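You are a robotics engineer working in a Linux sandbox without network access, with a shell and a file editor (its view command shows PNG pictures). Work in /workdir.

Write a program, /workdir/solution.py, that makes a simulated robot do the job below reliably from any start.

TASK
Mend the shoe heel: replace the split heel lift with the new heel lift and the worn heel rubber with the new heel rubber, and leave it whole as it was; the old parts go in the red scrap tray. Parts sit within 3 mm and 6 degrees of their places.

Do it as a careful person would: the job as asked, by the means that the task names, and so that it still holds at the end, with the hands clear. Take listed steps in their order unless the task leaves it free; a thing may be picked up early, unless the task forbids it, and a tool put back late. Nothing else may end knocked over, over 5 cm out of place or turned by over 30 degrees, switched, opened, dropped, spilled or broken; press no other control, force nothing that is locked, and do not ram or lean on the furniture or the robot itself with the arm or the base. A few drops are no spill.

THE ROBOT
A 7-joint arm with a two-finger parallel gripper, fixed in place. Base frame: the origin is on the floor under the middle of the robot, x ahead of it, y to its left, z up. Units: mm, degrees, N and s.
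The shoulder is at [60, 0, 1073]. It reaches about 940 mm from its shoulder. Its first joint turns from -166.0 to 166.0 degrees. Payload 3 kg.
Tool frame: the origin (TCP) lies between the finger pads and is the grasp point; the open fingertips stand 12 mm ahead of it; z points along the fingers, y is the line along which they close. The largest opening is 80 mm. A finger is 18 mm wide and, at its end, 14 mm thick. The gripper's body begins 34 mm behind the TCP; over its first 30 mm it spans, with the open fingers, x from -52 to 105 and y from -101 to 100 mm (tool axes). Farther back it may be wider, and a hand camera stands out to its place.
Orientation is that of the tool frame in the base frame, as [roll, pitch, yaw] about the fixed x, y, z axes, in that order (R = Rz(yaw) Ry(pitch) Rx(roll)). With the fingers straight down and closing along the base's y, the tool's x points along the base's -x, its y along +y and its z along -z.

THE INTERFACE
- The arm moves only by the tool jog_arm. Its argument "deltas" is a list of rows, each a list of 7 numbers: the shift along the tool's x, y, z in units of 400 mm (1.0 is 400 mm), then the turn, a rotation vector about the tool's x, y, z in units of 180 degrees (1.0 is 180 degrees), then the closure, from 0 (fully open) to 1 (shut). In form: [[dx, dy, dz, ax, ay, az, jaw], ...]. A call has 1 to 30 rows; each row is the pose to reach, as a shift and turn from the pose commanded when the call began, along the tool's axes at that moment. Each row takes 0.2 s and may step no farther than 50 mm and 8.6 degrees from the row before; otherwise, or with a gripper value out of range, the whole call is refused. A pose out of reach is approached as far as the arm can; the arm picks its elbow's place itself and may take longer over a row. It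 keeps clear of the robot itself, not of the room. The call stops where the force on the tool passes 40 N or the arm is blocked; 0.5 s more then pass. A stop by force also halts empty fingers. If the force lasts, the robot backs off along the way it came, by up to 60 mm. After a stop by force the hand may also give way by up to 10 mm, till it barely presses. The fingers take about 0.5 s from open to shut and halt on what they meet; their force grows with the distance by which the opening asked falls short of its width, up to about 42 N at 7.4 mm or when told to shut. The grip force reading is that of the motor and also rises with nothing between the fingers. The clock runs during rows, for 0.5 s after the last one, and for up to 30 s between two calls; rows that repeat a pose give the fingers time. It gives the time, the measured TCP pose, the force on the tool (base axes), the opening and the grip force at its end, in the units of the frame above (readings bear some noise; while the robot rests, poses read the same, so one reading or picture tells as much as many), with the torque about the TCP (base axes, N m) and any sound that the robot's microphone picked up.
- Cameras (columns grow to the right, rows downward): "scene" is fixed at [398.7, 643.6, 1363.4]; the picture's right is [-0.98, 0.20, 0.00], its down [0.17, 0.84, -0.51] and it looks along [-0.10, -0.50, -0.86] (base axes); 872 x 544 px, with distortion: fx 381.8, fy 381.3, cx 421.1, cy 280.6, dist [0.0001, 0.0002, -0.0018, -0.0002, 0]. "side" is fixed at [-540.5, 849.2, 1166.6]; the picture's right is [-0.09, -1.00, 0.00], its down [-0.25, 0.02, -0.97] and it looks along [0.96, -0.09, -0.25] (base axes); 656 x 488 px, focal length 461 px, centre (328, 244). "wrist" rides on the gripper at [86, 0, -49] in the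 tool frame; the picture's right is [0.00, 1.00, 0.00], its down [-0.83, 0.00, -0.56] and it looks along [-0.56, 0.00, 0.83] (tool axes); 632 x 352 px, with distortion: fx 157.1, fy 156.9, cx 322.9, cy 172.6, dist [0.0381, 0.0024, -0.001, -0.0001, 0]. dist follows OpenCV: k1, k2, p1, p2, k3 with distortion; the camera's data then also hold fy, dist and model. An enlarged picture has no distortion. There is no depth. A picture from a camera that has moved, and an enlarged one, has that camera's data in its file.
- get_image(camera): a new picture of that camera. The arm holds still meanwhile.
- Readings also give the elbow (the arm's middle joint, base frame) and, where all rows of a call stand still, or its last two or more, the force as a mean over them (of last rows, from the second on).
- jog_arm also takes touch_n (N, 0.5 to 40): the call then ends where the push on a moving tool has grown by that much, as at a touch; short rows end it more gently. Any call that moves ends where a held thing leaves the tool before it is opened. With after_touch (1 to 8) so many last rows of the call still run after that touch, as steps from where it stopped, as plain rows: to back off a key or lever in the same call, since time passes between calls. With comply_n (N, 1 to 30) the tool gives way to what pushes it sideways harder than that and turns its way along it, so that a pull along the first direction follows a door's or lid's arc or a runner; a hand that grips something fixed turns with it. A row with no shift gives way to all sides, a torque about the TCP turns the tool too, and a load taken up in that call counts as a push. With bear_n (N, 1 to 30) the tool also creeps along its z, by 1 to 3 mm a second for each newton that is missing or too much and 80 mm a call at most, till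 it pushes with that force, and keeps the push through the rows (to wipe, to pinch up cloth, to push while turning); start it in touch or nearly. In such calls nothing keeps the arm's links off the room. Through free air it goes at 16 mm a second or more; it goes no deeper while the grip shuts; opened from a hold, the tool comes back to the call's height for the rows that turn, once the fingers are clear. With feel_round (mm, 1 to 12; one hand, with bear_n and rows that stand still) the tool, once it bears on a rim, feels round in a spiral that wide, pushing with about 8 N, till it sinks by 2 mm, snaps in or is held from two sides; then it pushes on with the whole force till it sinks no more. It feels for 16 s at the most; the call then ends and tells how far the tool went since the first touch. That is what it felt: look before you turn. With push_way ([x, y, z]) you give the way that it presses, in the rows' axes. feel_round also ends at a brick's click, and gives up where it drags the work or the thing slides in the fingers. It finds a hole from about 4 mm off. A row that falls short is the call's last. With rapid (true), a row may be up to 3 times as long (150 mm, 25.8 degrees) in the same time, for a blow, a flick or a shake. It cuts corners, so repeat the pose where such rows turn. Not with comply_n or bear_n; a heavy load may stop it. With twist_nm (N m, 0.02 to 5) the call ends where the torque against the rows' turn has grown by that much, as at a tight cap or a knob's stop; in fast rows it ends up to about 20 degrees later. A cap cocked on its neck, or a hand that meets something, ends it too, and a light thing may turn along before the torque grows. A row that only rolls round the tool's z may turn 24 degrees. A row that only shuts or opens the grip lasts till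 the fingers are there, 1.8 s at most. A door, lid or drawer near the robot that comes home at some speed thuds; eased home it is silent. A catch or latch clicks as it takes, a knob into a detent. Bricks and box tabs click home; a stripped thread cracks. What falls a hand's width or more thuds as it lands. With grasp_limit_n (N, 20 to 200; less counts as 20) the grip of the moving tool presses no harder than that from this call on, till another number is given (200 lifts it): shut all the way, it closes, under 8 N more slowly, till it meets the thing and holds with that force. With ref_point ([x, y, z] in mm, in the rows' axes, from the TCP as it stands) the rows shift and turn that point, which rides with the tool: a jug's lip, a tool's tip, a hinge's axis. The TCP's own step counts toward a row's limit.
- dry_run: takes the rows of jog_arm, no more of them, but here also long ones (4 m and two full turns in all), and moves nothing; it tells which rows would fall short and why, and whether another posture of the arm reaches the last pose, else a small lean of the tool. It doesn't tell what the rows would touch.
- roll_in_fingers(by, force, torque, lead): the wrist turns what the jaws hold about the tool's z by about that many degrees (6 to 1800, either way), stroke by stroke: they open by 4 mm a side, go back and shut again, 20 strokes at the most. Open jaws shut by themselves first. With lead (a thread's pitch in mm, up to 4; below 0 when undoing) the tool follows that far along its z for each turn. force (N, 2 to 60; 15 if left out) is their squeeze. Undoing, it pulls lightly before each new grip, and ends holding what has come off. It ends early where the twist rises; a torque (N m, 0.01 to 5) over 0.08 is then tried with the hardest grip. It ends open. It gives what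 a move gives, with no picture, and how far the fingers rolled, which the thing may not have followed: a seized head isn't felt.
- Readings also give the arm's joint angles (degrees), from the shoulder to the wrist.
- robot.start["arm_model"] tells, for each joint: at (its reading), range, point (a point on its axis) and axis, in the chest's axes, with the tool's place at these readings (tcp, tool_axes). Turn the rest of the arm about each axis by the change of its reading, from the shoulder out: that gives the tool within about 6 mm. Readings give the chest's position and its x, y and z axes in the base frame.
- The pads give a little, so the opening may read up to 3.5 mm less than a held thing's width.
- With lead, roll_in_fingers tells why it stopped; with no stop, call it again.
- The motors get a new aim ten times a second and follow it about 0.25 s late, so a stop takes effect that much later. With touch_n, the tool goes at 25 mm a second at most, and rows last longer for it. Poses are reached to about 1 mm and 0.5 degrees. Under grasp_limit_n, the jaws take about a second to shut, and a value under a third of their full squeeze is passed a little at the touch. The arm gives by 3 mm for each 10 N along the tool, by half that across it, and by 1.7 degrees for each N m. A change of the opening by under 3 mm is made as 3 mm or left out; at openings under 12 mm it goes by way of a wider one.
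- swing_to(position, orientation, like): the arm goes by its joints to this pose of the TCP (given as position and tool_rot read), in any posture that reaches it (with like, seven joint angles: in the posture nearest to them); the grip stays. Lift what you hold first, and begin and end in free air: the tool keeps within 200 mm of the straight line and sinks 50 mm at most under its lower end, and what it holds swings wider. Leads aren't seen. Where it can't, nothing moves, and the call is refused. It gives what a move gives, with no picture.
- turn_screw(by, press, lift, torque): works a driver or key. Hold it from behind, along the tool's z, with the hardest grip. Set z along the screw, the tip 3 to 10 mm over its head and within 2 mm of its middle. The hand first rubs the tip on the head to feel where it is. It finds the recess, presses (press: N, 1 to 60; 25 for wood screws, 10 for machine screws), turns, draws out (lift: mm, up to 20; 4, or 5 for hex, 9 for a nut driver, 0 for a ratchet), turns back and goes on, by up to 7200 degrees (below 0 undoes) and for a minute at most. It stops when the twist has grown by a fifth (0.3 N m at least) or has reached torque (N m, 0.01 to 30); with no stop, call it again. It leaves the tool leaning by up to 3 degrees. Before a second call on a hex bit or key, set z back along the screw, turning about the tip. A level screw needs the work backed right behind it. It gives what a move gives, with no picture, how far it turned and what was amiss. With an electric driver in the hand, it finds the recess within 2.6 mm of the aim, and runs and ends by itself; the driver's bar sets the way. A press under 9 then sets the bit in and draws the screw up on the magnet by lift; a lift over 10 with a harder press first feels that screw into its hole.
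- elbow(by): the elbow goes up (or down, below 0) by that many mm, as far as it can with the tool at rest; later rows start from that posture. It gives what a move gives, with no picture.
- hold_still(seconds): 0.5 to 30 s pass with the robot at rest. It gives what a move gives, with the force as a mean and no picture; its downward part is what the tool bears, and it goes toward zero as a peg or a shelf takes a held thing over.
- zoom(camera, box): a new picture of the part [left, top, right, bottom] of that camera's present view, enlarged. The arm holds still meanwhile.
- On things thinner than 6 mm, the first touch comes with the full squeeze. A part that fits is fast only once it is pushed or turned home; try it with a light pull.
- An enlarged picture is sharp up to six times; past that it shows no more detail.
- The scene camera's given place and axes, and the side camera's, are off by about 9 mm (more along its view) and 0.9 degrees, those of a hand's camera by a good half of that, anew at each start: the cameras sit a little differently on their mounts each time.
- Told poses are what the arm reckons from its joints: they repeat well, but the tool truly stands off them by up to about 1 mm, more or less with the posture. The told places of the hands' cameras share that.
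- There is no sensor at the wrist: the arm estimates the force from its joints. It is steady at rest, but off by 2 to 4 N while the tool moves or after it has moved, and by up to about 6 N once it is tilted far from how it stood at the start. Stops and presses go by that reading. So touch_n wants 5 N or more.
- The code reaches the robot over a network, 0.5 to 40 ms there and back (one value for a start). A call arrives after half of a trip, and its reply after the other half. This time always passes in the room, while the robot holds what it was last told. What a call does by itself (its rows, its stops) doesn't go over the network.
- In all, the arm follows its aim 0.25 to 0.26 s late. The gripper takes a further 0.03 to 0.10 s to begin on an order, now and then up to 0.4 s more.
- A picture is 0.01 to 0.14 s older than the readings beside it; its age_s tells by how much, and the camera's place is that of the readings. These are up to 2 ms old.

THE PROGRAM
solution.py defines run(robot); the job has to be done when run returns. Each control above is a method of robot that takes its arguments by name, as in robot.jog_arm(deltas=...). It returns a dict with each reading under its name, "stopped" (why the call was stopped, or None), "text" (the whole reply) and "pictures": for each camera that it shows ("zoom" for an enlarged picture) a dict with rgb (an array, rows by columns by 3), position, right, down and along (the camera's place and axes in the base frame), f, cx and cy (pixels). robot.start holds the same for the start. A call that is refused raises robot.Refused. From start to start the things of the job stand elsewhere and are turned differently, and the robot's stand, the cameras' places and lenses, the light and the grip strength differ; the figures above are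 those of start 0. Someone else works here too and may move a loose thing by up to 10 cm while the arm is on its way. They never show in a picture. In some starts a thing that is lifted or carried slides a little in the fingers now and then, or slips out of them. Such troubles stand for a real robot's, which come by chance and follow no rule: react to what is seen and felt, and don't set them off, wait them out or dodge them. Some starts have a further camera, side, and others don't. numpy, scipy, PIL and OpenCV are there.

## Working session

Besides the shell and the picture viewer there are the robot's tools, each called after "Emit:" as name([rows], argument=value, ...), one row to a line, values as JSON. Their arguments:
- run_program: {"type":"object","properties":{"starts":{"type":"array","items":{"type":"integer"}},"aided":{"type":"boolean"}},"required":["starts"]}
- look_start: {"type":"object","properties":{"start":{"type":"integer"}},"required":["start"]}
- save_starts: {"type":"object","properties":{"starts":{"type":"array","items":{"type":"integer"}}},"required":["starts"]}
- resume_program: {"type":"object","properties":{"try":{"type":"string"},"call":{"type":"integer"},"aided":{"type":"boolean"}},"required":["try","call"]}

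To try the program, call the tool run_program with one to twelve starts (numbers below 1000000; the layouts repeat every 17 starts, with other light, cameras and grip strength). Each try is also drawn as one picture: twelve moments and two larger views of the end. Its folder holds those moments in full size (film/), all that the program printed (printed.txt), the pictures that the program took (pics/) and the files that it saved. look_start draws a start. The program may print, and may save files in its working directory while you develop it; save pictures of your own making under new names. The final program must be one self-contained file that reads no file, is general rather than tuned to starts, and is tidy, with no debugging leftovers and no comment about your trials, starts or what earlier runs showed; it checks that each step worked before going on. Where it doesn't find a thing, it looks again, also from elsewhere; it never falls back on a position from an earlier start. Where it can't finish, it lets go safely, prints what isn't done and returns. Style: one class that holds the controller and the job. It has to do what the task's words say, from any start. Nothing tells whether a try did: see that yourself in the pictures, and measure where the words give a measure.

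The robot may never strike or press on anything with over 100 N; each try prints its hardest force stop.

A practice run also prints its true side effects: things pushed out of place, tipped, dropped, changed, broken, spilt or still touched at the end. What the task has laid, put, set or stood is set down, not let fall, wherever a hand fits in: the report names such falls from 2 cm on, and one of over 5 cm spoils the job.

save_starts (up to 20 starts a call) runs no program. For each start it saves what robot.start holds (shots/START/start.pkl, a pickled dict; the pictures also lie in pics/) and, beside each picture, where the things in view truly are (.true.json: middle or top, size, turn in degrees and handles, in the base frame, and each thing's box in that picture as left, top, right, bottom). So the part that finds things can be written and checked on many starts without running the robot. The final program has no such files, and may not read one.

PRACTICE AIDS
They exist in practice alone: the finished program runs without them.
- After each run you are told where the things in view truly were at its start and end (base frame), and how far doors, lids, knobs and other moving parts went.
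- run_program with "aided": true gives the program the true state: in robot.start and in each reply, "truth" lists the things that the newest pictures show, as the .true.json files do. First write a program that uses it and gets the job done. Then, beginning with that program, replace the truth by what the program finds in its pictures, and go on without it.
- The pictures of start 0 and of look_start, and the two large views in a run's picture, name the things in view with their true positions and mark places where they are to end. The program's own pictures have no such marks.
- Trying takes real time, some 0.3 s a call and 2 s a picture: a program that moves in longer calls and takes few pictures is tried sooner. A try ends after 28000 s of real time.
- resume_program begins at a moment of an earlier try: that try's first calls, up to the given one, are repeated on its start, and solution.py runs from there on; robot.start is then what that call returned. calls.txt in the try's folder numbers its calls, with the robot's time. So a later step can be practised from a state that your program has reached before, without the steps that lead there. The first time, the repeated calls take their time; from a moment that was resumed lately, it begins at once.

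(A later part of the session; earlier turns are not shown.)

Emit:
run_program(starts=[4,10,12,16,19,23], aided=true)

```text
start 4: the program ran to its end; ended at 875 s after 479 calls; force stops 0; side effects: heel rubber worn was dropped, not set down; picture: runs/012_start4/film.png
truly, at the start (base frame, mm): broad heel lift middle [376.0, 534.0, 820.0], turned -45.0 degrees; new heel lift middle [225.0, 547.0, 744.0], turned -49.0 degrees; red heel lift middle [377.0, 532.0, 836.0], turned -45.0 degrees; small heel lift middle [378.0, 531.0, 844.0], turned -45.0 degrees; new heel rubber middle [315.0, 610.0, 744.0], turned -109.0 degrees; split heel lift middle [376.0, 533.0, 828.0], turned -45.0 degrees; worn heel rubber middle [379.0, 530.0, 853.0], turned -45.0 degrees; red scrap tray top [571.0, 288.0, 744.0], turned -45.0 degrees
truly, at the end (base frame, mm): broad heel lift middle [376.0, 534.0, 820.0], turned -45.0 degrees; new heel lift middle [377.0, 533.0, 828.0], turned -45.0 degrees; red heel lift middle [378.0, 532.0, 836.0], turned -45.0 degrees; small heel lift middle [378.0, 531.0, 844.0], turned -45.0 degrees; new heel rubber middle [245.0, 544.0, 744.0], turned -45.0 degrees; split heel lift middle [550.0, 273.0, 748.0], turned -90.0 degrees; worn heel rubber middle [526.0, 331.0, 764.0], turned -17.0 degrees; red scrap tray top [571.0, 288.0, 744.0], turned -45.0 degrees; heel leaflet middle [505.0, 685.0, 873.0], turned -42.0 degrees
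Trouble: the worn heel rubber is not in the fingers.
Trouble: the worn heel rubber is not in the fingers.
Trouble: the worn heel rubber is not in the fingers.
Trouble: the worn heel rubber is not in the fingers.
Trouble: the worn heel rubber is not in the fingers.
Trouble: the worn heel rubber is not in the fingers.
Trouble: the new heel lift is not in the fingers.
Trouble: the new heel rubber is not in the fingers.
Trouble: the red heel lift is not in the fingers.
Trouble: the red heel lift could not be picked up.
Trouble: the new heel rubber is not in the fingers.
Trouble: the new heel rubber does not go down to its seat.
Trouble: the new heel rubber does not go down to its seat.
Trouble: the new heel rubber does not go down to its seat.
Trouble: the new heel rubber does not go down to its seat.
Trouble: the new heel rubber does not go down to its seat.
Not done: scrap the worn heel rubber; put on the new heel rubber; press the rubber home; check the worn heel rubber; check the split heel lift; check the new heel rubber

start 10: the program ran to its end; ended at 84 s after 67 calls; force stops 5, the hardest at 74 N; side effects: none; picture: runs/012_start10/film.png
truly, at the start (base frame, mm): broad heel lift middle [375.0, 463.0, 820.0], turned -45.0 degrees; new heel lift middle [196.0, 601.0, 744.0], turned 167.0 degrees; red heel lift middle [377.0, 461.0, 836.0], turned -45.0 degrees; small heel lift middle [378.0, 461.0, 844.0], turned -45.0 degrees; new heel rubber middle [252.0, 519.0, 744.0], turned 33.0 degrees; split heel lift middle [376.0, 462.0, 828.0], turned -45.0 degrees; worn heel rubber middle [379.0, 460.0, 853.0], turned -45.0 degrees; red scrap tray top [571.0, 218.0, 744.0], turned -45.0 degrees; red scrap tray middle [571.0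, 218.0, 754.0], turned -45.0 degrees
truly, at the end (base frame, mm): broad heel lift middle [375.0, 463.0, 820.0], turned -46.0 degrees; new heel lift middle [196.0, 601.0, 744.0], turned 167.0 degrees; red heel lift middle [377.0, 461.0, 836.0], turned -45.0 degrees; small heel lift middle [378.0, 460.0, 844.0], turned -44.0 degrees; new heel rubber middle [252.0, 519.0, 744.0], turned 33.0 degrees; split heel lift middle [376.0, 462.0, 828.0], turned -45.0 degrees; worn heel rubber middle [379.0, 460.0, 854.0], turned -45.0 degrees; red scrap tray top [571.0, 218.0, 744.0], turned -45.0 degrees; heel leaflet middle [579.0, 538.0, 873.0], turned -50.0 degrees; red scrap tray middle [571.0, 218.0, 754.0], turned -45.0 degrees
Trouble: the heel does not show clearly.
Trouble: the arm was stopped on its way.
Trouble: the arm was stopped on its way.
Trouble: the arm was stopped on its way.
Trouble: the arm was stopped on its way.
Trouble: the arm was stopped on its way.
Not done: find the heel; look over the bench; scrap the worn heel rubber; set aside the small heel lift; set aside the red heel lift; scrap the split heel lift; put on the new heel lift; lay out the new heel rubber; put back the red heel lift; put back the small heel lift; put on the new heel rubber; press the rubber home; check the worn heel rubber; check the split heel lift; check the new heel rubber

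start 12: the program ran to its end; ended at 581 s after 387 calls; force stops 0; side effects: none; picture: runs/012_start12/film.png
truly, at the start (base frame, mm): broad heel lift middle [270.0, 569.0, 820.0], turned -45.0 degrees; new heel lift middle [131.0, 659.0, 744.0], turned -88.0 degrees; red heel lift middle [271.0, 567.0, 836.0], turned -45.0 degrees; small heel lift middle [272.0, 567.0, 844.0], turned -45.0 degrees; new heel rubber middle [142.0, 539.0, 744.0], turned -102.0 degrees; split heel lift middle [270.0, 568.0, 828.0], turned -45.0 degrees; worn heel rubber middle [273.0, 566.0, 853.0], turned -45.0 degrees; red scrap tray top [465.0, 324.0, 744.0], turned -45.0 degrees
truly, at the end (base frame, mm): broad heel lift middle [269.0, 569.0, 820.0], turned -45.0 degrees; new heel lift middle [270.0, 568.0, 828.0], turned -46.0 degrees; red heel lift middle [271.0, 567.0, 836.0], turned -45.0 degrees; small heel lift middle [100.0, 745.0, 744.0], turned -59.0 degrees; new heel rubber middle [137.0, 603.0, 744.0], turned -48.0 degrees; split heel lift middle [486.0, 347.0, 748.0], turned 0.0 degrees; worn heel rubber middle [444.0, 301.0, 748.0], turned -90.0 degrees; red scrap tray top [468.0, 324.0, 744.0], turned -45.0 degrees; heel leaflet middle [477.0, 630.0, 873.0], turned -38.0 degrees; red scrap tray middle [468.0, 324.0, 754.0], turned -45.0 degrees
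Trouble: the small heel lift is not in the fingers.
Trouble: the split heel lift is not in the fingers.
Trouble: the new heel lift is not in the fingers.
Trouble: the new heel lift is not in the fingers.
Trouble: the new heel lift is not in the fingers.
Trouble: the red heel lift is not in the fingers.
Trouble: the red heel lift is not in its seat.
Trouble: the red heel lift is not in its seat.
Trouble: the red heel lift is not in its seat.
Trouble: the red heel lift is not in its seat.
Trouble: the red heel lift is not in its seat.
Not done: put back the red heel lift; put back the small heel lift; put on the new heel rubber; press the rubber home; check the worn heel rubber; check the split heel lift; check the new heel rubber

start 16: the program ran to its end; ended at 482 s after 302 calls; force stops 0; side effects: none; picture: runs/012_start16/film.png
truly, at the start (base frame, mm): broad heel lift middle [376.0, 604.0, 820.0], turned -45.0 degrees; new heel lift middle [186.0, 715.0, 744.0], turned -35.0 degrees; red heel lift middle [377.0, 603.0, 836.0], turned -45.0 degrees; small heel lift middle [378.0, 602.0, 844.0], turned -45.0 degrees; new heel rubber middle [270.0, 543.0, 744.0], turned -24.0 degrees; split heel lift middle [376.0, 604.0, 828.0], turned -45.0 degrees; worn heel rubber middle [379.0, 601.0, 853.0], turned -45.0 degrees; red scrap tray top [571.0, 359.0, 744.0], turned -45.0 degrees; red scrap tray middle [571.0, 359.0, 754.0], turned -45.0 degrees
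truly, at the end (base frame, mm): broad heel lift middle [376.0, 605.0, 820.0], turned -47.0 degrees; new heel lift middle [377.0, 603.0, 828.0], turned -45.0 degrees; red heel lift middle [378.0, 603.0, 836.0], turned -45.0 degrees; small heel lift middle [379.0, 602.0, 844.0], turned -45.0 degrees; new heel rubber middle [379.0, 601.0, 853.0], turned -45.0 degrees; split heel lift middle [588.0, 384.0, 748.0], turned 0.0 degrees; worn heel rubber middle [546.0, 337.0, 748.0], turned -90.0 degrees; heel leaflet middle [582.0, 684.0, 873.0], turned -46.0 degrees; red scrap tray middle [570.0, 359.0, 754.0], turned -45.0 degrees
Trouble: the worn heel rubber is not in the fingers.
Trouble: the red heel lift is not in the fingers.
Trouble: the red heel lift is not in the fingers.
Trouble: the new heel rubber is not in the fingers.
The heel is mended and the old parts are in the tray.

start 19: the program ran to its end; ended at 434 s after 277 calls; force stops 0; side effects: none; picture: runs/012_start19/film.png
truly, at the start (base frame, mm): broad heel lift middle [411.0, 498.0, 820.0], turned -45.0 degrees; new heel lift middle [273.0, 462.0, 744.0], turned 104.0 degrees; red heel lift middle [413.0, 497.0, 836.0], turned -45.0 degrees; small heel lift middle [413.0, 496.0, 844.0], turned -45.0 degrees; new heel rubber middle [330.0, 533.0, 744.0], turned -74.0 degrees; split heel lift middle [412.0, 498.0, 828.0], turned -45.0 degrees; worn heel rubber middle [414.0, 495.0, 853.0], turned -45.0 degrees; red scrap tray top [607.0, 253.0, 744.0], turned -45.0 degrees; red scrap tray middle [607.0, 253.0, 754.0], turned -45.0 degrees
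truly, at the end (base frame, mm): broad heel lift middle [411.0, 498.0, 820.0], turned -45.0 degrees; new heel lift middle [412.0, 498.0, 828.0], turned -45.0 degrees; red heel lift middle [413.0, 497.0, 836.0], turned -45.0 degrees; small heel lift middle [413.0, 495.0, 844.0], turned -45.0 degrees; new heel rubber middle [414.0, 495.0, 853.0], turned -45.0 degrees; split heel lift middle [624.0, 279.0, 748.0], turned 1.0 degrees; worn heel rubber middle [583.0, 232.0, 748.0], turned -90.0 degrees; heel leaflet middle [615.0, 571.0, 873.0], turned -42.0 degrees; red scrap tray middle [607.0, 253.0, 754.0], turned -45.0 degrees
Trouble: the new heel lift is not in the fingers.
Trouble: the new heel rubber is not in the fingers.
The heel is mended and the old parts are in the tray.

start 23: the program ran to its end; ended at 1248 s after 629 calls; force stops 0; side effects: heel rubber worn was dropped, not set down; heel lift split was dropped, not set down; picture: runs/012_start23/film.png
truly, at the start (base frame, mm): broad heel lift middle [340.0, 498.0, 820.0], turned -45.0 degrees; new heel lift middle [236.0, 460.0, 744.0], turned 175.0 degrees; red heel lift middle [342.0, 497.0, 836.0], turned -45.0 degrees; small heel lift middle [343.0, 496.0, 844.0], turned -45.0 degrees; new heel rubber middle [203.0, 676.0, 744.0], turned -164.0 degrees; split heel lift middle [341.0, 498.0, 828.0], turned -45.0 degrees; worn heel rubber middle [344.0, 495.0, 853.0], turned -45.0 degrees; red scrap tray top [536.0, 253.0, 744.0], turned -45.0 degrees; red scrap tray middle [536.0, 253.0, 754.0], turned -45.0 degrees; heel leaflet middle [544.0, 590.0, 873.0], turned -50.0 degrees
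truly, at the end (base frame, mm): broad heel lift middle [340.0, 498.0, 820.0], turned -45.0 degrees; new heel lift middle [341.0, 498.0, 828.0], turned -45.0 degrees; red heel lift middle [342.0, 497.0, 836.0], turned -44.0 degrees; small heel lift middle [342.0, 496.0, 844.0], turned -45.0 degrees; new heel rubber middle [344.0, 495.0, 853.0], turned -45.0 degrees; split heel lift middle [512.0, 238.0, 748.0], turned -91.0 degrees; worn heel rubber middle [491.0, 297.0, 764.0], turned -57.0 degrees; red scrap tray top [536.0, 253.0, 744.0], turned -45.0 degrees; heel leaflet middle [544.0, 590.0, 873.0], turned -50.0 degrees; red scrap tray middle [536.0, 253.0, 754.0], turned -45.0 degrees
Trouble: the worn heel rubber is not in the fingers.
Trouble: the worn heel rubber could not be picked up.
Trouble: the worn heel rubber could not be picked up.
Trouble: the worn heel rubber could not be picked up.
Trouble: the worn heel rubber could not be picked up.
Trouble: the worn heel rubber could not be picked up.
Trouble: the split heel lift is not in the fingers.
Trouble: the hand cannot get at the split heel lift.
Trouble: the hand cannot get at the split heel lift.
Trouble: the hand cannot get at the split heel lift.
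Trouble: the hand cannot get at the split heel lift.
Trouble: the hand cannot get at the split heel lift.
Trouble: the new heel lift is not in the fingers.
Trouble: the small heel lift is not in the fingers.
Trouble: the worn heel rubber is not in sight.
Trouble: the worn heel rubber is not in sight.
Trouble: the worn heel rubber is not in sight.
Trouble: the worn heel rubber is not in sight.
Trouble: the worn heel rubber is not in sight.
Trouble: the worn heel rubber is not in sight.
Trouble: the hand cannot get at the split heel lift.
Trouble: the hand cannot get at the split heel lift.
Trouble: the hand cannot get at the split heel lift.
Trouble: the hand cannot get at the split heel lift.
Trouble: the hand cannot get at the split heel lift.
Trouble: the hand cannot get at the split heel lift.
Not done: scrap the worn heel rubber; scrap the split heel lift; check the worn heel rubber; check the split heel lift
```

```bash
cd /workdir/dev; cut -c1-230 ../runs/012_start10/log.txt | grep -v truth | head -75
```

```text
FIND_HEEL 
   #3 t2 n8 (377.3 307.0 1033.6 y-135.9 p0.0 r-0.0) F [0.0, -1.1, -0.5] w 80.0 g 0.0 
 spot v1 worn heel rubber (392.4 321.0 852.3 y-136.0 p0.0 r0.0) -> [(192.4 575.8 763.4 y167.7 p-1.1 r0.3) 0.62] 5.0s
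CALIBRATE 
   #5 t12 n20 (-73.8 69.2 248.7 y-156.2 p-0.1 r0.2) F [-0.5, -3.1, 1.1] w 80.0 g 0.0 
   #6 t15 n11 (0.4 0.4 190.5 y-90.1 p-0.2 r-0.1) F [1.7, -0.9, 0.8] w 80.0 g 0.0 
 spot v2 worn heel rubber (0.0 0.0 108.0 y-0.0 p0.0 r0.0) -> [(11.8 -26.1 78.5 y-0.3 p-0.1 r0.0) 0.03] 0.2s
   #8 t19 n20 (0.4 -0.0 177.5 y124.6 p0.0 r0.1) F [-0.3, -0.7, 0.9] w 80.0 g 0.1 
   #9 t22 n13 (-0.1 0.1 169.8 y45.1 p-0.1 r-0.0) F [-1.2, -1.4, 1.0] w 80.0 g 0.0 
 spot v3 worn heel rubber (0.0 0.0 108.0 y-0.0 p0.0 r0.0) -> [(15.5 -3.4 108.2 y-0.2 p-0.3 r0.1) 0.05] 0.2s
   #11 t25 n9 (0.2 -0.3 165.7 y0.0 p0.0 r0.2) F [0.1, 0.1, -0.1] w 80.0 g 0.1 
 spot v4 worn heel rubber (0.0 0.0 108.0 y-0.0 p0.0 r0.0) -> [(25.8 -17.9 110.1 y-0.5 p-0.4 r0.2) 0.02] 0.2s
   #13 t26 n4 (-45.3 -0.1 165.3 y0.1 p0.0 r0.2) F [-1.5, -0.8, -0.1] w 80.0 g 0.2 
 spot v5 worn heel rubber (0.0 0.0 108.0 y-0.0 p0.0 r0.0) -> [(19.4 -18.1 110.1 y-0.3 p-0.3 r0.1) 0.10] 0.1s
 !! the heel does not show clearly
heel [192.42, 575.79, 655.4] 167.6664898116652 mount [0.0, 0.0, 0.0] [0.0, 0.0, -0.0] mat [-0.2, -0.1, 4.37]
BACK_OFF 
   #15 t28 n3 (-45.3 -0.1 165.3 y0.1 p0.0 r0.2) F [-1.5, -0.8, -0.1] w 80.0 g 0.0 
   #16 t28 n1 (-45.0 -0.0 175.2 y0.1 p0.0 r0.2) F [-0.3, 0.3, -3.0] w 80.0 g 0.0 
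   #17 t30 n3 (-45.0 -0.0 174.9 y0.1 p0.0 r0.2) F [-0.4, 0.3, -2.9] w 80.0 g 0.0 
FIND_HEEL 
   #20 t32 n10 (122.0 602.0 830.5 y-137.5 p0.2 r-0.2) F [1.2, -1.3, -0.2] w 80.0 g 0.0 
   #22 t35 n9 (351.0 530.4 829.8 y-87.3 p0.2 r0.1) F [0.7, 0.1, 0.4] w 80.0 g 0.1 
   #24 t37 n9 (121.8 601.8 830.4 y-37.3 p-0.2 r0.0) F [-0.4, -2.6, -0.5] w 80.0 g 0.0 
   #26 t39 n9 (336.3 535.7 831.0 y9.4 p-0.1 r-0.1) F [-3.4, 1.1, -0.4] w 79.8 g 0.1 stops so far: 1, the hardest at 58 N stopped in row 8: the force on the tool passed its limit at 58 N (the readings are from after the stop)
 !! the arm was stopped on its way
BACK_OFF 
   #27 t40 n3 (336.3 535.8 831.0 y9.4 p-0.2 r-0.1) F [-3.4, 1.2, -0.4] w 79.8 g 0.0 stops so far: 1, the hardest at 58 N
   #28 t41 n3 (336.3 535.8 831.0 y9.4 p-0.2 r-0.1) F [-3.4, 1.1, -0.4] w 79.8 g 0.1 stops so far: 1, the hardest at 58 N
FIND_HEEL 
   #31 t46 n20 (234.6 587.4 830.5 y-140.0 p0.1 r0.1) F [0.1, -1.2, 0.3] w 80.0 g 0.0 stops so far: 1, the hardest at 58 N
   #32 t47 n3 (229.8 590.2 830.9 y-147.1 p0.1 r0.1) F [0.3, -1.4, -1.4] w 80.0 g 0.0 stops so far: 1, the hardest at 58 N
   #34 t50 n9 (433.6 491.0 832.7 y-98.7 p-0.9 r0.5) F [-18.9, 24.8, 1.3] w 80.1 g 0.8 stops so far: 1, the hardest at 58 N
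   #35 t50 n3 (434.6 492.6 832.7 y-98.6 p-0.7 r0.6) F [-3.1, 4.0, -1.4] w 80.0 g 0.1 stops so far: 2, the hardest at 58 N stopped in row 2: the force on the tool passed its limit at 48 N (the readings are from after the stop)
 !! the arm was stopped on its way
BACK_OFF 
   #36 t52 n3 (434.6 493.0 832.9 y-98.1 p-0.7 r0.5) F [-2.2, 4.6, -1.7] w 80.0 g 0.1 stops so far: 2, the hardest at 58 N
   #37 t53 n3 (434.6 493.0 833.0 y-98.1 p-0.7 r0.5) F [-2.2, 4.5, -1.6] w 80.0 g 0.1 stops so far: 2, the hardest at 58 N
FIND_HEEL 
   #40 t55 n10 (338.2 563.1 833.0 y-156.7 p-0.1 r-0.2) F [1.0, -2.1, 0.3] w 80.0 g 0.0 stops so far: 2, the hardest at 58 N
   #42 t58 n9 (531.0 419.6 832.8 y-106.7 p0.2 r-0.0) F [-1.6, -0.5, -0.2] w 80.0 g 0.1 stops so far: 2, the hardest at 58 N
   #44 t59 n9 (474.6 468.5 837.1 y-86.8 p-0.3 r-0.2) F [6.1, -2.3, 1.5] w 73.2 g 0.0 heard: pop stops so far: 3, the hardest at 58 N stopped in row 4: the force on the tool passed its limit at 49 N (the readings are from after the
 !! the arm was stopped on its way
BACK_OFF 
   #45 t61 n3 (476.5 467.8 838.1 y-86.7 p-0.4 r0.1) F [4.0, 0.2, 2.2] w 79.1 g 0.0 stops so far: 3, the hardest at 58 N
   #46 t62 n3 (476.5 467.8 838.1 y-86.7 p-0.4 r0.1) F [4.0, 0.3, 2.2] w 79.1 g 0.0 stops so far: 3, the hardest at 58 N
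FIND_HEEL 
   #49 t65 n13 (386.6 547.7 835.6 y-162.2 p-0.1 r-0.6) F [0.0, 0.0, 0.2] w 79.8 g 0.0 stops so far: 3, the hardest at 58 N
   #51 t67 n9 (564.6 385.9 838.4 y-112.2 p-0.1 r-0.4) F [-0.7, 0.8, -0.1] w 79.8 g 0.0 stops so far: 3, the hardest at 58 N
   #53 t69 n9 (471.8 476.8 842.1 y-79.9 p0.1 r-0.1) F [0.5, -1.8, 0.1] w 74.9 g 0.1 stops so far: 4, the hardest at 58 N stopped in row 6: the force on the tool passed its limit at 47 N (the readings are from after the stop)
 !! the arm was stopped on its way
BACK_OFF 
   #54 t70 n3 (472.3 476.7 842.5 y-80.5 p0.3 r-0.3) F [6.2, -1.7, -0.6] w 79.0 g 0.0 stops so far: 4, the hardest at 58 N
   #55 t72 n3 (472.3 476.7 842.5 y-80.5 p0.3 r-0.3) F [6.2, -1.6, -0.6] w 79.0 g 0.1 stops so far: 4, the hardest at 58 N
FIND_HEEL 
   #58 t75 n13 (381.0 556.2 840.9 y-161.5 p-0.3 r-0.3) F [1.6, 0.1, -0.4] w 80.0 g 0.1 stops so far: 4, the hardest at 58 N
   #60 t77 n9 (561.5 397.1 842.6 y-111.4 p0.0 r0.0) F [0.1, -0.5, -0.1] w 80.0 g 0.1 stops so far: 4, the hardest at 58 N
   #62 t79 n9 (380.9 556.0 841.8 y-61.2 p0.4 r-0.2) F [1.1, -1.2, 0.5] w 80.0 g 0.0 stops so far: 4, the hardest at 58 N
   #64 t81 n9 (413.6 531.1 844.7 y-49.1 p-1.0 r-0.7) F [-1.3, 4.2, 0.7] w 79.8 g 0.1 stops so far: 5, the hardest at 74 N stopped in row 4: the force on the tool passed its limit at 74 N (the readings are from after the stop)
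 !! the arm was stopped on its way
LET_GO 
 BACK_OFF 
    #65 t82 n3 (413.5 531.9 844.8 y-48.1 p-1.0 r-0.8) F [-1.6, 4.7, -0.3] w 79.6 g 0.0 stops so far: 5, the hardest at 74 N
    #66 t83 n3 (413.5 531.9 844.9 y-48.1 p-1.0 r-0.8) F [-1.5, 4.7, -0.2] w 79.6 g 0.1 stops so far: 5, the hardest at 74 N
  #67 t84 n4 (413.3 530.5 924.3 y-48.5 p-0.9 r-0.7) F [0.7, -0.2, 0.2] w 80.0 g 0.0 stops so far: 5, the hardest at 74 N
cpu 6.800751043
```

```bash
cd /workdir/dev; python3 vw.py 012_start10 0,1,2,3,4,5,6,7,8 1 3
```

```text
Traceback (most recent call last):
  File "/workdir/dev/vw.py", line 35, in <module>
    sheet([draw(V[i],gain) for i in ids],cols,1320//cols)
                ~^^^
IndexError: list index out of range
```

View /workdir/v/a.png

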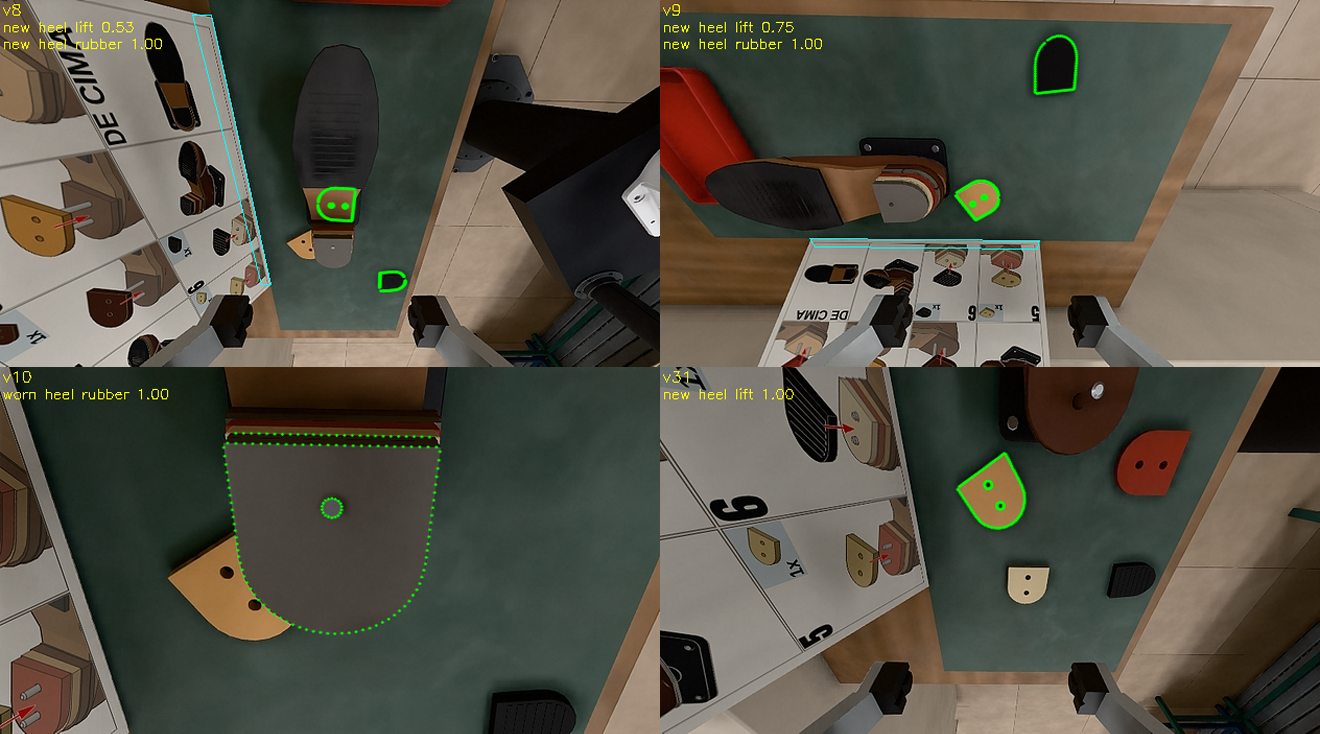

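```bash
cd /workdir/dev; python3 vw.py 012_start10 0,1,2,3 1 2; grep -H 'spot v[0-9] worn.* [0-9.]*s$' ../runs/01[012]*/log.txt | grep -v '0.0 0.0 108.0' | cut -c9-160; ls ../runs
```

```text
010_start14/log.txt: spot v1 worn heel rubber (433.3 466.6 820.2 y-128.7 p0.0 r0.0) -> [(450.4 527.2 841.1 y-45.0 p-0.1 r-0.0) 0.90] 4.9s
010_start3/log.txt: spot v1 worn heel rubber (480.7 355.6 893.9 y-139.8 p0.0 r0.0) -> [(349.7 473.9 877.1 y-45.7 p-0.0 r0.2) 0.85] 4.6s
010_start5/log.txt: spot v1 worn heel rubber (212.1 603.9 875.8 y-104.2 p0.0 r0.0) -> [(304.5 602.4 857.0 y-45.3 p-0.0 r-0.2) 0.96] 4.7s
010_start9/log.txt: spot v1 worn heel rubber (373.2 388.3 860.3 y-128.9 p0.0 r0.0) -> [(390.8 461.3 836.8 y-44.8 p-0.0 r0.2) 0.96] 4.5s
011_start0/log.txt: spot v1 worn heel rubber (333.8 640.7 844.9 y-113.1 p0.0 r0.0) -> [(414.7 629.8 845.3 y-45.5 p-0.0 r0.1) 0.96] 6.3s
011_start0/log.txt: spot v2 worn heel rubber (-0.0 -0.0 108.0 y-0.0 p0.0 r0.0) -> [(-3.9 -10.2 117.5 y0.4 p-0.0 r-0.1) 0.64] 0.3s
011_start0/log.txt: spot v3 worn heel rubber (-0.0 -0.0 108.0 y-0.0 p0.0 r0.0) -> [(0.7 2.4 106.7 y0.4 p-0.0 r-0.1) 0.93] 0.1s
011_start0/log.txt: spot v4 worn heel rubber (-0.0 -0.0 108.0 y-0.0 p0.0 r0.0) -> [(-3.2 9.3 106.7 y0.4 p-0.1 r-0.1) 0.99] 0.1s
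011_start0/log.txt: spot v5 worn heel rubber (-0.0 -0.0 108.0 y-0.0 p0.0 r0.0) -> [(0.3 7.2 106.9 y0.4 p0.1 r0.0) 0.86] 0.2s
011_start0/log.txt: spot v6 worn heel rubber (-0.0 -0.0 108.0 y-0.0 p0.0 r0.0) -> [(-0.1 6.6 106.4 y0.4 p-0.0 r0.1) 0.97] 0.1s
011_start11/log.txt: spot v1 worn heel rubber (335.2 430.3 859.2 y-122.6 p0.0 r0.0) -> [(381.6 460.5 850.0 y-45.0 p0.1 r0.3) 0.87] 4.9s
011_start13/log.txt: spot v1 worn heel rubber (386.2 601.8 824.6 y-118.5 p0.0 r0.0) -> [(451.3 593.6 845.0 y-45.2 p0.1 r0.1) 0.89] 6.1s
011_start22/log.txt: spot v1 worn heel rubber (209.5 614.2 861.3 y-103.7 p0.0 r0.0) -> [(310.8 598.8 851.5 y-45.4 p0.1 r0.4) 0.96] 4.2s
011_start8/log.txt: spot v1 worn heel rubber (397.6 608.5 814.4 y-119.0 p0.0 r0.0) -> [(448.1 591.3 852.8 y-45.5 p-0.0 r-0.0) 0.85] 6.5s
011_start9/log.txt: spot v1 worn heel rubber (373.8 386.4 860.4 y-129.1 p0.0 r0.0) -> [(390.8 461.6 836.4 y-45.6 p-0.0 r0.1) 0.95] 6.2s
011_start9/log.txt: spot v2 worn heel rubber (0.0 -0.0 108.0 y-0.0 p0.0 r0.0) -> [(-0.2 -4.3 111.2 y-0.2 p0.2 r0.5) 0.95] 0.2s
011_start9/log.txt: spot v3 worn heel rubber (0.0 -0.0 108.0 y-0.0 p0.0 r0.0) -> [(-6.0 -2.9 111.2 y-0.2 p0.1 r0.2) 0.99] 0.1s
011_start9/log.txt: spot v4 worn heel rubber (0.0 -0.0 108.0 y-0.0 p0.0 r0.0) -> [(-13.7 -10.1 111.3 y-0.1 p-0.6 r-0.3) 0.97] 0.1s
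011_start9/log.txt: spot v5 worn heel rubber (0.0 -0.0 108.0 y-0.0 p0.0 r0.0) -> [(-10.9 -4.4 111.6 y-0.0 p-0.2 r0.0) 0.88] 0.2s
011_start9/log.txt: spot v6 worn heel rubber (0.0 -0.0 108.0 y-0.0 p0.0 r0.0) -> [(-11.2 -5.1 111.0 y0.0 p-0.2 r-0.1) 0.97] 0.2s
012_start10/log.txt: spot v1 worn heel rubber (392.4 321.0 852.3 y-136.0 p0.0 r0.0) -> [(192.4 575.8 763.4 y167.7 p-1.1 r0.3) 0.62] 5.0s
012_start12/log.txt: spot v1 worn heel rubber (165.8 580.1 868.4 y-100.3 p0.0 r0.0) -> [(273.5 557.2 849.7 y-45.1 p0.1 r0.1) 0.88] 4.9s
012_start16/log.txt: spot v1 worn heel rubber (390.1 543.0 823.6 y-121.3 p0.0 r0.0) -> [(379.6 578.1 860.5 y-44.0 p0.0 r0.2) 0.81] 4.9s
012_start19/log.txt: spot v1 worn heel rubber (440.1 403.9 853.5 y-133.3 p0.0 r0.0) -> [(410.0 471.1 863.1 y-47.5 p0.1 r0.3) 0.77] 5.0s
012_start23/log.txt: spot v1 worn heel rubber (405.4 339.0 834.0 y-135.5 p0.0 r0.0) -> [(337.0 491.2 845.0 y-45.1 p0.2 r-0.1) 0.88] 5.6s
012_start4/log.txt: spot v1 worn heel rubber (272.8 557.3 854.5 y-110.9 p0.0 r0.0) -> [(363.1 525.4 857.1 y-45.3 p0.0 r0.2) 0.89] 5.8s
002_start9
003_start10
004_start3
005_start17
005_start18
005_start19
005_start21
005_start22
005_start23
005_start24
005_start25
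005_start28
005_start29
005_start31
005_start32
006_start6
007_start1
007_start2
007_start3
007_start6
008_start1
008_start14
008_start15
008_start5
008_start7
008_start9
009_start15
010_start14
010_start3
010_start5
010_start9
011_start0
011_start11
011_start13
011_start22
011_start8
011_start9
012_start10
012_start12
012_start16
012_start19
012_start23
012_start4
```

View /workdir/v/a.png

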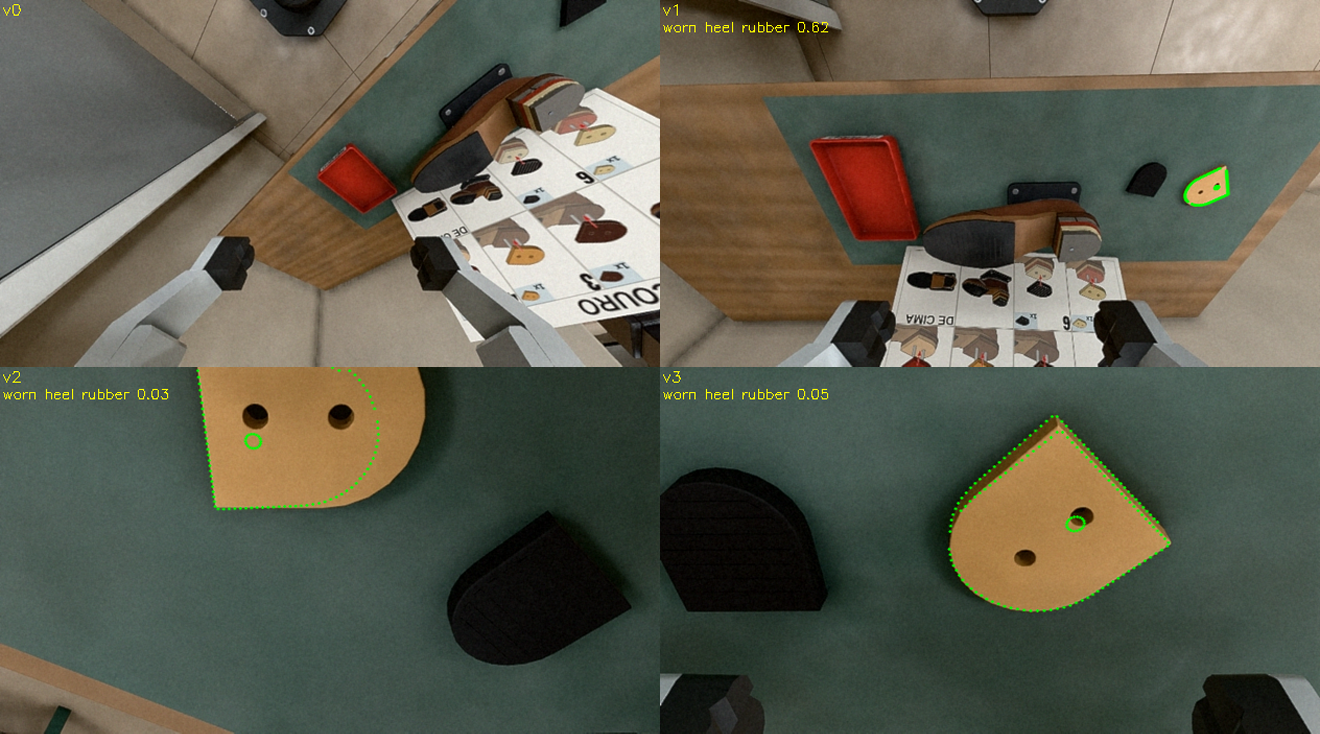

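```bash
cd /workdir/dev; grep -H -A0 'FUZZ\|left the tool' ../runs/012*/log.txt | sed 's/.*runs.012_//; s/log.txt: *//; s/F \[.*w /w /' | cut -c1-130; grep -v '^ *#' ../runs/012_start12/log.txt | cut -c1-200 | sed -n '/^REFIT red/,$p' | head -60
```

```text
start12/#56 t104 n7 (-0.5 -0.3 146.3 y-0.0 p-0.3 r0.0) w 58.8 g 0.0 FUZZ DROP
--
start12/#113 t189 n7 (-0.5 -0.3 105.5 y0.2 p-0.3 r-0.0) w 65.1 g 0.0 FUZZ DROP
--
start12/#152 t254 n4 (-1.3 -0.7 131.9 y-0.4 p-0.1 r-0.3) w 65.1 g 0.0 FUZZ DROP
--
start12/#169 t275 n6 (-1.2 -0.2 155.1 y0.1 p-0.1 r-0.4) w 64.8 g 0.0 FUZZ DROP
--
start12/#192 t304 n4 t=12.0 (-0.1 -0.8 114.7 y0.4 p0.3 r0.4) w 64.8 g 0.0 FUZZ DROP
--
start12/#245 t385 n10 (-153.1 -52.7 122.2 y0.3 p0.2 r-0.3) w 4: the held thing left the tool
--
start16/#35 t68 n6 (1.9 -0.3 129.5 y-0.1 p-0.1 r-0.1) w 56.4 g 0.1 FUZZ DROP
--
start16/#87 t150 n5 (-0.4 0.1 137.4 y-0.3 p-0.1 r0.0) w 61.9 g 0.2 FUZZ DROP
--
start16/#102 t169 n5 (-108.8 -65.7 146.5 y0.8 p0.0 r0.1) w 62.1 g 0.1 FUZZ DROP
--
start16/#245 t401 n4 (-98.1 -18.0 138.2 y0.1 p-0.2 r-0.1) w 54.1 g 0.1 FUZZ DROP
--
start19/#119 t206 n9 t=10.0 (-289.0 66.3 32.5 y90.2 p-0.4 r-0.2) w 68.4 g 0.0 FUZZ DROP
--
start19/#154 t260 n9 (-145.2 -85.1 125.1 y0.1 p0.2 r-0.1) w 55.0 g 0.0 heard: thud FUZZ DROP
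--
start23/#37 t72 n12 (250.6 -34.7 200.1 y0.2 p-0.0 r0.1) w 56.4 g 0.0 heard: thud FUZZ DROP
--
start23/#246 t490 n11 (303.2 -63.5 87.6 y-45.3 p-0.1 r-0.0) w 65.2 g 0.1 FUZZ DROP
--
start23/#293 t638 n14 t=12.0 (-0.9 0.7 95.0 y-0.0 p-0.4 r-0.1) w 65.2 g 0.1 FUZZ DROP
--
start23/#357 t724 n9 t=10.0 (0.9 0.0 121.5 y0.1 p-0.1 r0.1) w 59.2 g 0.1 FUZZ DROP
--
start4/#36 t71 n6 (1.1 -0.5 154.2 y0.4 p-0.0 r-0.1) w 56.2 g 0.1 heard: pop FUZZ DROP
--
start4/#52 t95 n12 (250.6 -33.0 200.6 y-0.1 p0.0 r0.2) w 57.3 g 0.1 heard: thud FUZZ DROP
--
start4/#251 t400 n7 (-113.7 -103.6 82.4 y13.6 p-2.7 r0.0) w 55.4 g 0.1 FUZZ DROP
--
start4/#268 t426 n4 (-0.4 -0.2 137.9 y0.0 p-0.0 r0.0) w 62.0 g 0.0 FUZZ DROP
--
start4/#376 t642 n11 (-57.3 -76.5 164.6 y73.6 p-0.2 r0.1) w 54.2 g 0.1 heard: thud FUZZ DROP
REFIT red heel lift
 PUT_ON red heel lift
  PICK_UP red heel lift
   plan_grasp red heel lift (-255.0 -100.0 0.0 y0.0 p0.0 r0.0) -> [(-255.7 -100.0 13.2 y0.0 p0.0 r0.0) 70.80] 0.1s
     truth new rubber (-123.2 -69.8 4.0 y-2.9 p0.0 r0.0)
   spot v55 red heel lift (-255.0 -100.0 0.0 y0.0 p0.0 r0.0) -> [(-254.5 -100.5 -0.3 y0.2 p0.3 r-0.0) 0.71] 0.2s
   spot v55 red heel lift (-255.0 -100.0 0.0 y0.0 p0.0 r0.0) -> [(-254.7 -100.5 -0.6 y0.2 p0.1 r-0.1) 0.71] 0.2s
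   CHECK_LOAD 
      truth red lift (-257.5 -99.7 74.0 y0.1 p0.0 r0.0)tilt1
    fit v56 red heel lift (-253.8 -100.7 69.7 y0.1 p0.4 r-0.2) -> [(-254.7 -100.5 69.3 y-0.1 p0.6 r-0.1) 0.71] 0.0s
    spot v56 red heel lift (-253.8 -100.7 69.7 y0.1 p0.4 r-0.2) -> [(-254.7 -100.5 69.3 y-0.1 p0.6 r-0.1) 0.71] 0.4s
    spot v56 red heel lift (-253.0 -100.7 70.0 y0.2 p12.4 r-0.2) -> [(-262.5 -102.0 70.0 y4.9 p9.6 r-0.9) 0.24] 0.2s
    spot v56 red heel lift (-254.7 -100.7 69.5 y0.1 p-11.6 r-0.1) -> [(-254.7 -100.5 69.3 y-0.0 p0.5 r-0.1) 0.72] 0.2s
    spot v56 red heel lift (-252.2 -100.7 70.5 y0.2 p25.4 r-0.2) -> [(-260.4 -101.7 69.2 y25.5 p23.6 r-8.8) 0.16] 0.1s
    spot v56 red heel lift (-255.6 -100.7 69.6 y0.1 p-24.6 r-0.1) -> [(-254.4 -100.8 74.2 y-0.1 p-24.0 r0.0) 0.16] 0.1s
    spot v56 red heel lift (-251.5 -100.7 71.3 y0.3 p40.4 r-0.3) -> [(-247.1 -100.1 75.5 y23.1 p36.5 r-11.8) 0.14] 0.1s
    spot v56 red heel lift (-256.7 -100.7 69.9 y0.1 p-39.6 r-0.1) -> [(-257.8 -100.5 75.6 y-0.1 p-34.4 r0.7) 0.18] 0.1s
    spot v56 red heel lift (-251.0 -100.7 72.3 y0.5 p55.4 r-0.3) -> [(-252.7 -93.6 59.6 y-36.5 p49.8 r18.0) 0.11] 0.1s
    spot v56 red heel lift (-257.6 -100.7 70.5 y0.0 p-54.6 r-0.0) -> [(-264.6 -100.8 70.0 y-1.2 p-58.2 r-1.6) 0.16] 0.1s
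    load [-0.4, 0.1, 0.1, 0.1, -0.0, -0.0]
  !! the red heel lift is not in the fingers
 !! the red heel lift is not in the fingers
BACK_OFF 
REFIT red heel lift
 PUT_ON red heel lift
  FIND_PART red heel lift
     truth red lift (-189.7 -78.4 4.0 y-12.9 p0.0 r0.0)
   spot v57 red heel lift (-153.1 -52.7 0.0 y-0.0 p0.0 r0.0) -> [(-187.3 -78.9 -0.0 y-13.8 p0.0 r0.0) 0.83] 1.4s
  PICK_UP red heel lift
   plan_grasp red heel lift (-187.3 -78.9 -0.0 y-13.8 p0.0 r0.0) -> [(-187.9 -78.8 13.2 y-13.8 p0.0 r-0.0) 70.80] 0.1s
   spot v58 red heel lift (-187.3 -78.9 -0.0 y-13.8 p0.0 r0.0) -> [(-186.9 -79.0 -0.0 y-13.5 p0.1 r0.0) 0.68] 0.2s
   spot v58 red heel lift (-187.3 -78.9 -0.0 y-13.8 p0.0 r0.0) -> [(-186.9 -79.0 -0.1 y-13.5 p0.1 r-0.0) 0.68] 0.2s
   CHECK_LOAD 
      truth red lift (-189.7 -78.4 74.0 y-13.9 p0.0 r0.0)
    fit v59 red heel lift (-186.8 -80.3 70.0 y-13.5 p0.2 r-0.0) -> [(-187.5 -79.5 69.1 y-13.6 p0.1 r0.0) 0.61] 0.0s
    spot v59 red heel lift (-186.8 -80.3 70.0 y-13.5 p0.2 r-0.0) -> [(-187.5 -79.5 69.1 y-13.6 p0.1 r0.0) 0.60] 0.3s
    spot v59 red heel lift (-185.9 -80.5 70.2 y-13.5 p12.2 r-0.1) -> [(-204.2 -74.3 66.2 y-18.3 p11.1 r-0.8) 0.21] 0.1s
    spot v59 red heel lift (-187.6 -80.1 69.9 y-13.5 p-11.8 r-0.0) -> [(-183.0 -80.8 71.1 y-9.7 p-8.2 r-5.1) 0.29] 0.1s
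    spot v59 red heel lift (-185.1 -80.7 70.7 y-13.5 p25.2 r-0.1) -> [(-173.1 -87.3 84.7 y-42.0 p24.1 r11.8) 0.13] 0.1s
    spot v59 red heel lift (-188.6 -79.9 70.0 y-13.5 p-24.8 r0.0) -> [(-186.4 -79.8 74.4 y-13.1 p-23.4 r-0.9) 0.16] 0.1s
    spot v59 red heel lift (-184.2 -80.9 71.5 y-13.5 p40.2 r-0.1) -> [(-178.9 -83.5 77.3 y-32.0 p35.6 r9.8) 0.14] 0.1s
    spot v59 red heel lift (-189.6 -79.6 70.5 y-13.5 p-39.8 r0.0) -> [(-190.2 -79.4 75.5 y-13.0 p-34.0 r-2.8) 0.19] 0.1s
    spot v59 red heel lift (-183.7 -81.0 72.4 y-13.5 p55.2 r-0.1) -> [(-182.5 -74.0 59.4 y-49.5 p49.3 r20.0) 0.10] 0.1s
    spot v59 red heel lift (-190.5 -79.4 71.1 y-13.4 p-54.8 r0.1) -> [(-179.2 -83.6 64.3 y-53.3 p-50.7 r-19.2) 0.10] 0.1s
    load [-0.8, 0.1, -0.6, -0.0, 0.3, 0.1]
    truth red lift (-44.1 -0.3 155.0 y0.1 p0.0 r0.0)
  fit_edges v60 pin_edges (-0.0 -0.0 0.0 y0.0 p0.0 r0.0) -> [(-0.3 -0.5 -0.0 y-0.0 p0.0 r0.0) 0.99] 0.0s
  CHECK_LOAD 
     truth red lift (-3.1 -0.3 128.0 y0.1 p0.0 r0.0)
   fit v61 red heel lift (-0.4 -0.5 123.6 y0.0 p0.1 r0.1) -> [(-0.4 -0.5 123.7 y-0.1 p0.2 r0.1) 0.65] 0.0s
   spot v61 red heel lift (-0.4 -0.5 123.6 y0.0 p0.1 r0.1) -> [(-0.4 -0.5 123.7 y-0.1 p0.3 r0.1) 0.65] 0.3s
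   spot v61 red heel lift (0.6 -0.5 123.7 y0.0 p12.1 r0.1) -> [(-10.4 4.3 125.3 y-15.9 p12.7 r1.1) 0.19] 0.2s
   spot v61 red heel lift (-1.5 -0.5 123.8 y0.0 p-11.9 r0.1) -> [(-0.5 -0.7 127.1 y0.2 p-8.6 r-0.1) 0.21] 0.2s
   spot v61 red heel lift (1.7 -0.5 124.1 y-0.0 p25.1 r0.0) -> [(-9.7 -0.6 123.9 y30.3 p23.5 r-11.5) 0.17] 0.2s
   spot v61 red heel lift (-2.6 -0.5 124.1 y0.1 p-24.9 r0.1) -> [(-0.4 -0.9 131.1 y0.8 p-21.4 r-1.3) 0.18] 0.2s
   spot v61 red heel lift (2.9 -0.5 124.8 y-0.0 p40.1 r0.0) -> [(0.4 -1.1 130.9 y28.1 p36.1 r-14.4) 0.15] 0.2s
   spot v61 red heel lift (-3.7 -0.5 124.9 y0.1 p-39.9 r0.1) -> [(13.9 -0.6 122.4 y-0.2 p-25.0 r1.4) 0.20] 0.2s
   spot v61 red heel lift (3.8 -0.5 125.8 y-0.0 p55.1 r0.0) -> [(3.5 11.8 119.3 y-26.9 p50.9 r11.0) 0.12] 0.2s
   spot v61 red heel lift (-4.6 -0.5 125.9 y0.2 p-54.9 r0.1) -> [(10.3 0.8 116.8 y5.7 p-62.2 r4.3) 0.14] 0.2s
   load [-0.7, 0.1, -0.6, 0.0, 0.2, -0.0]
```

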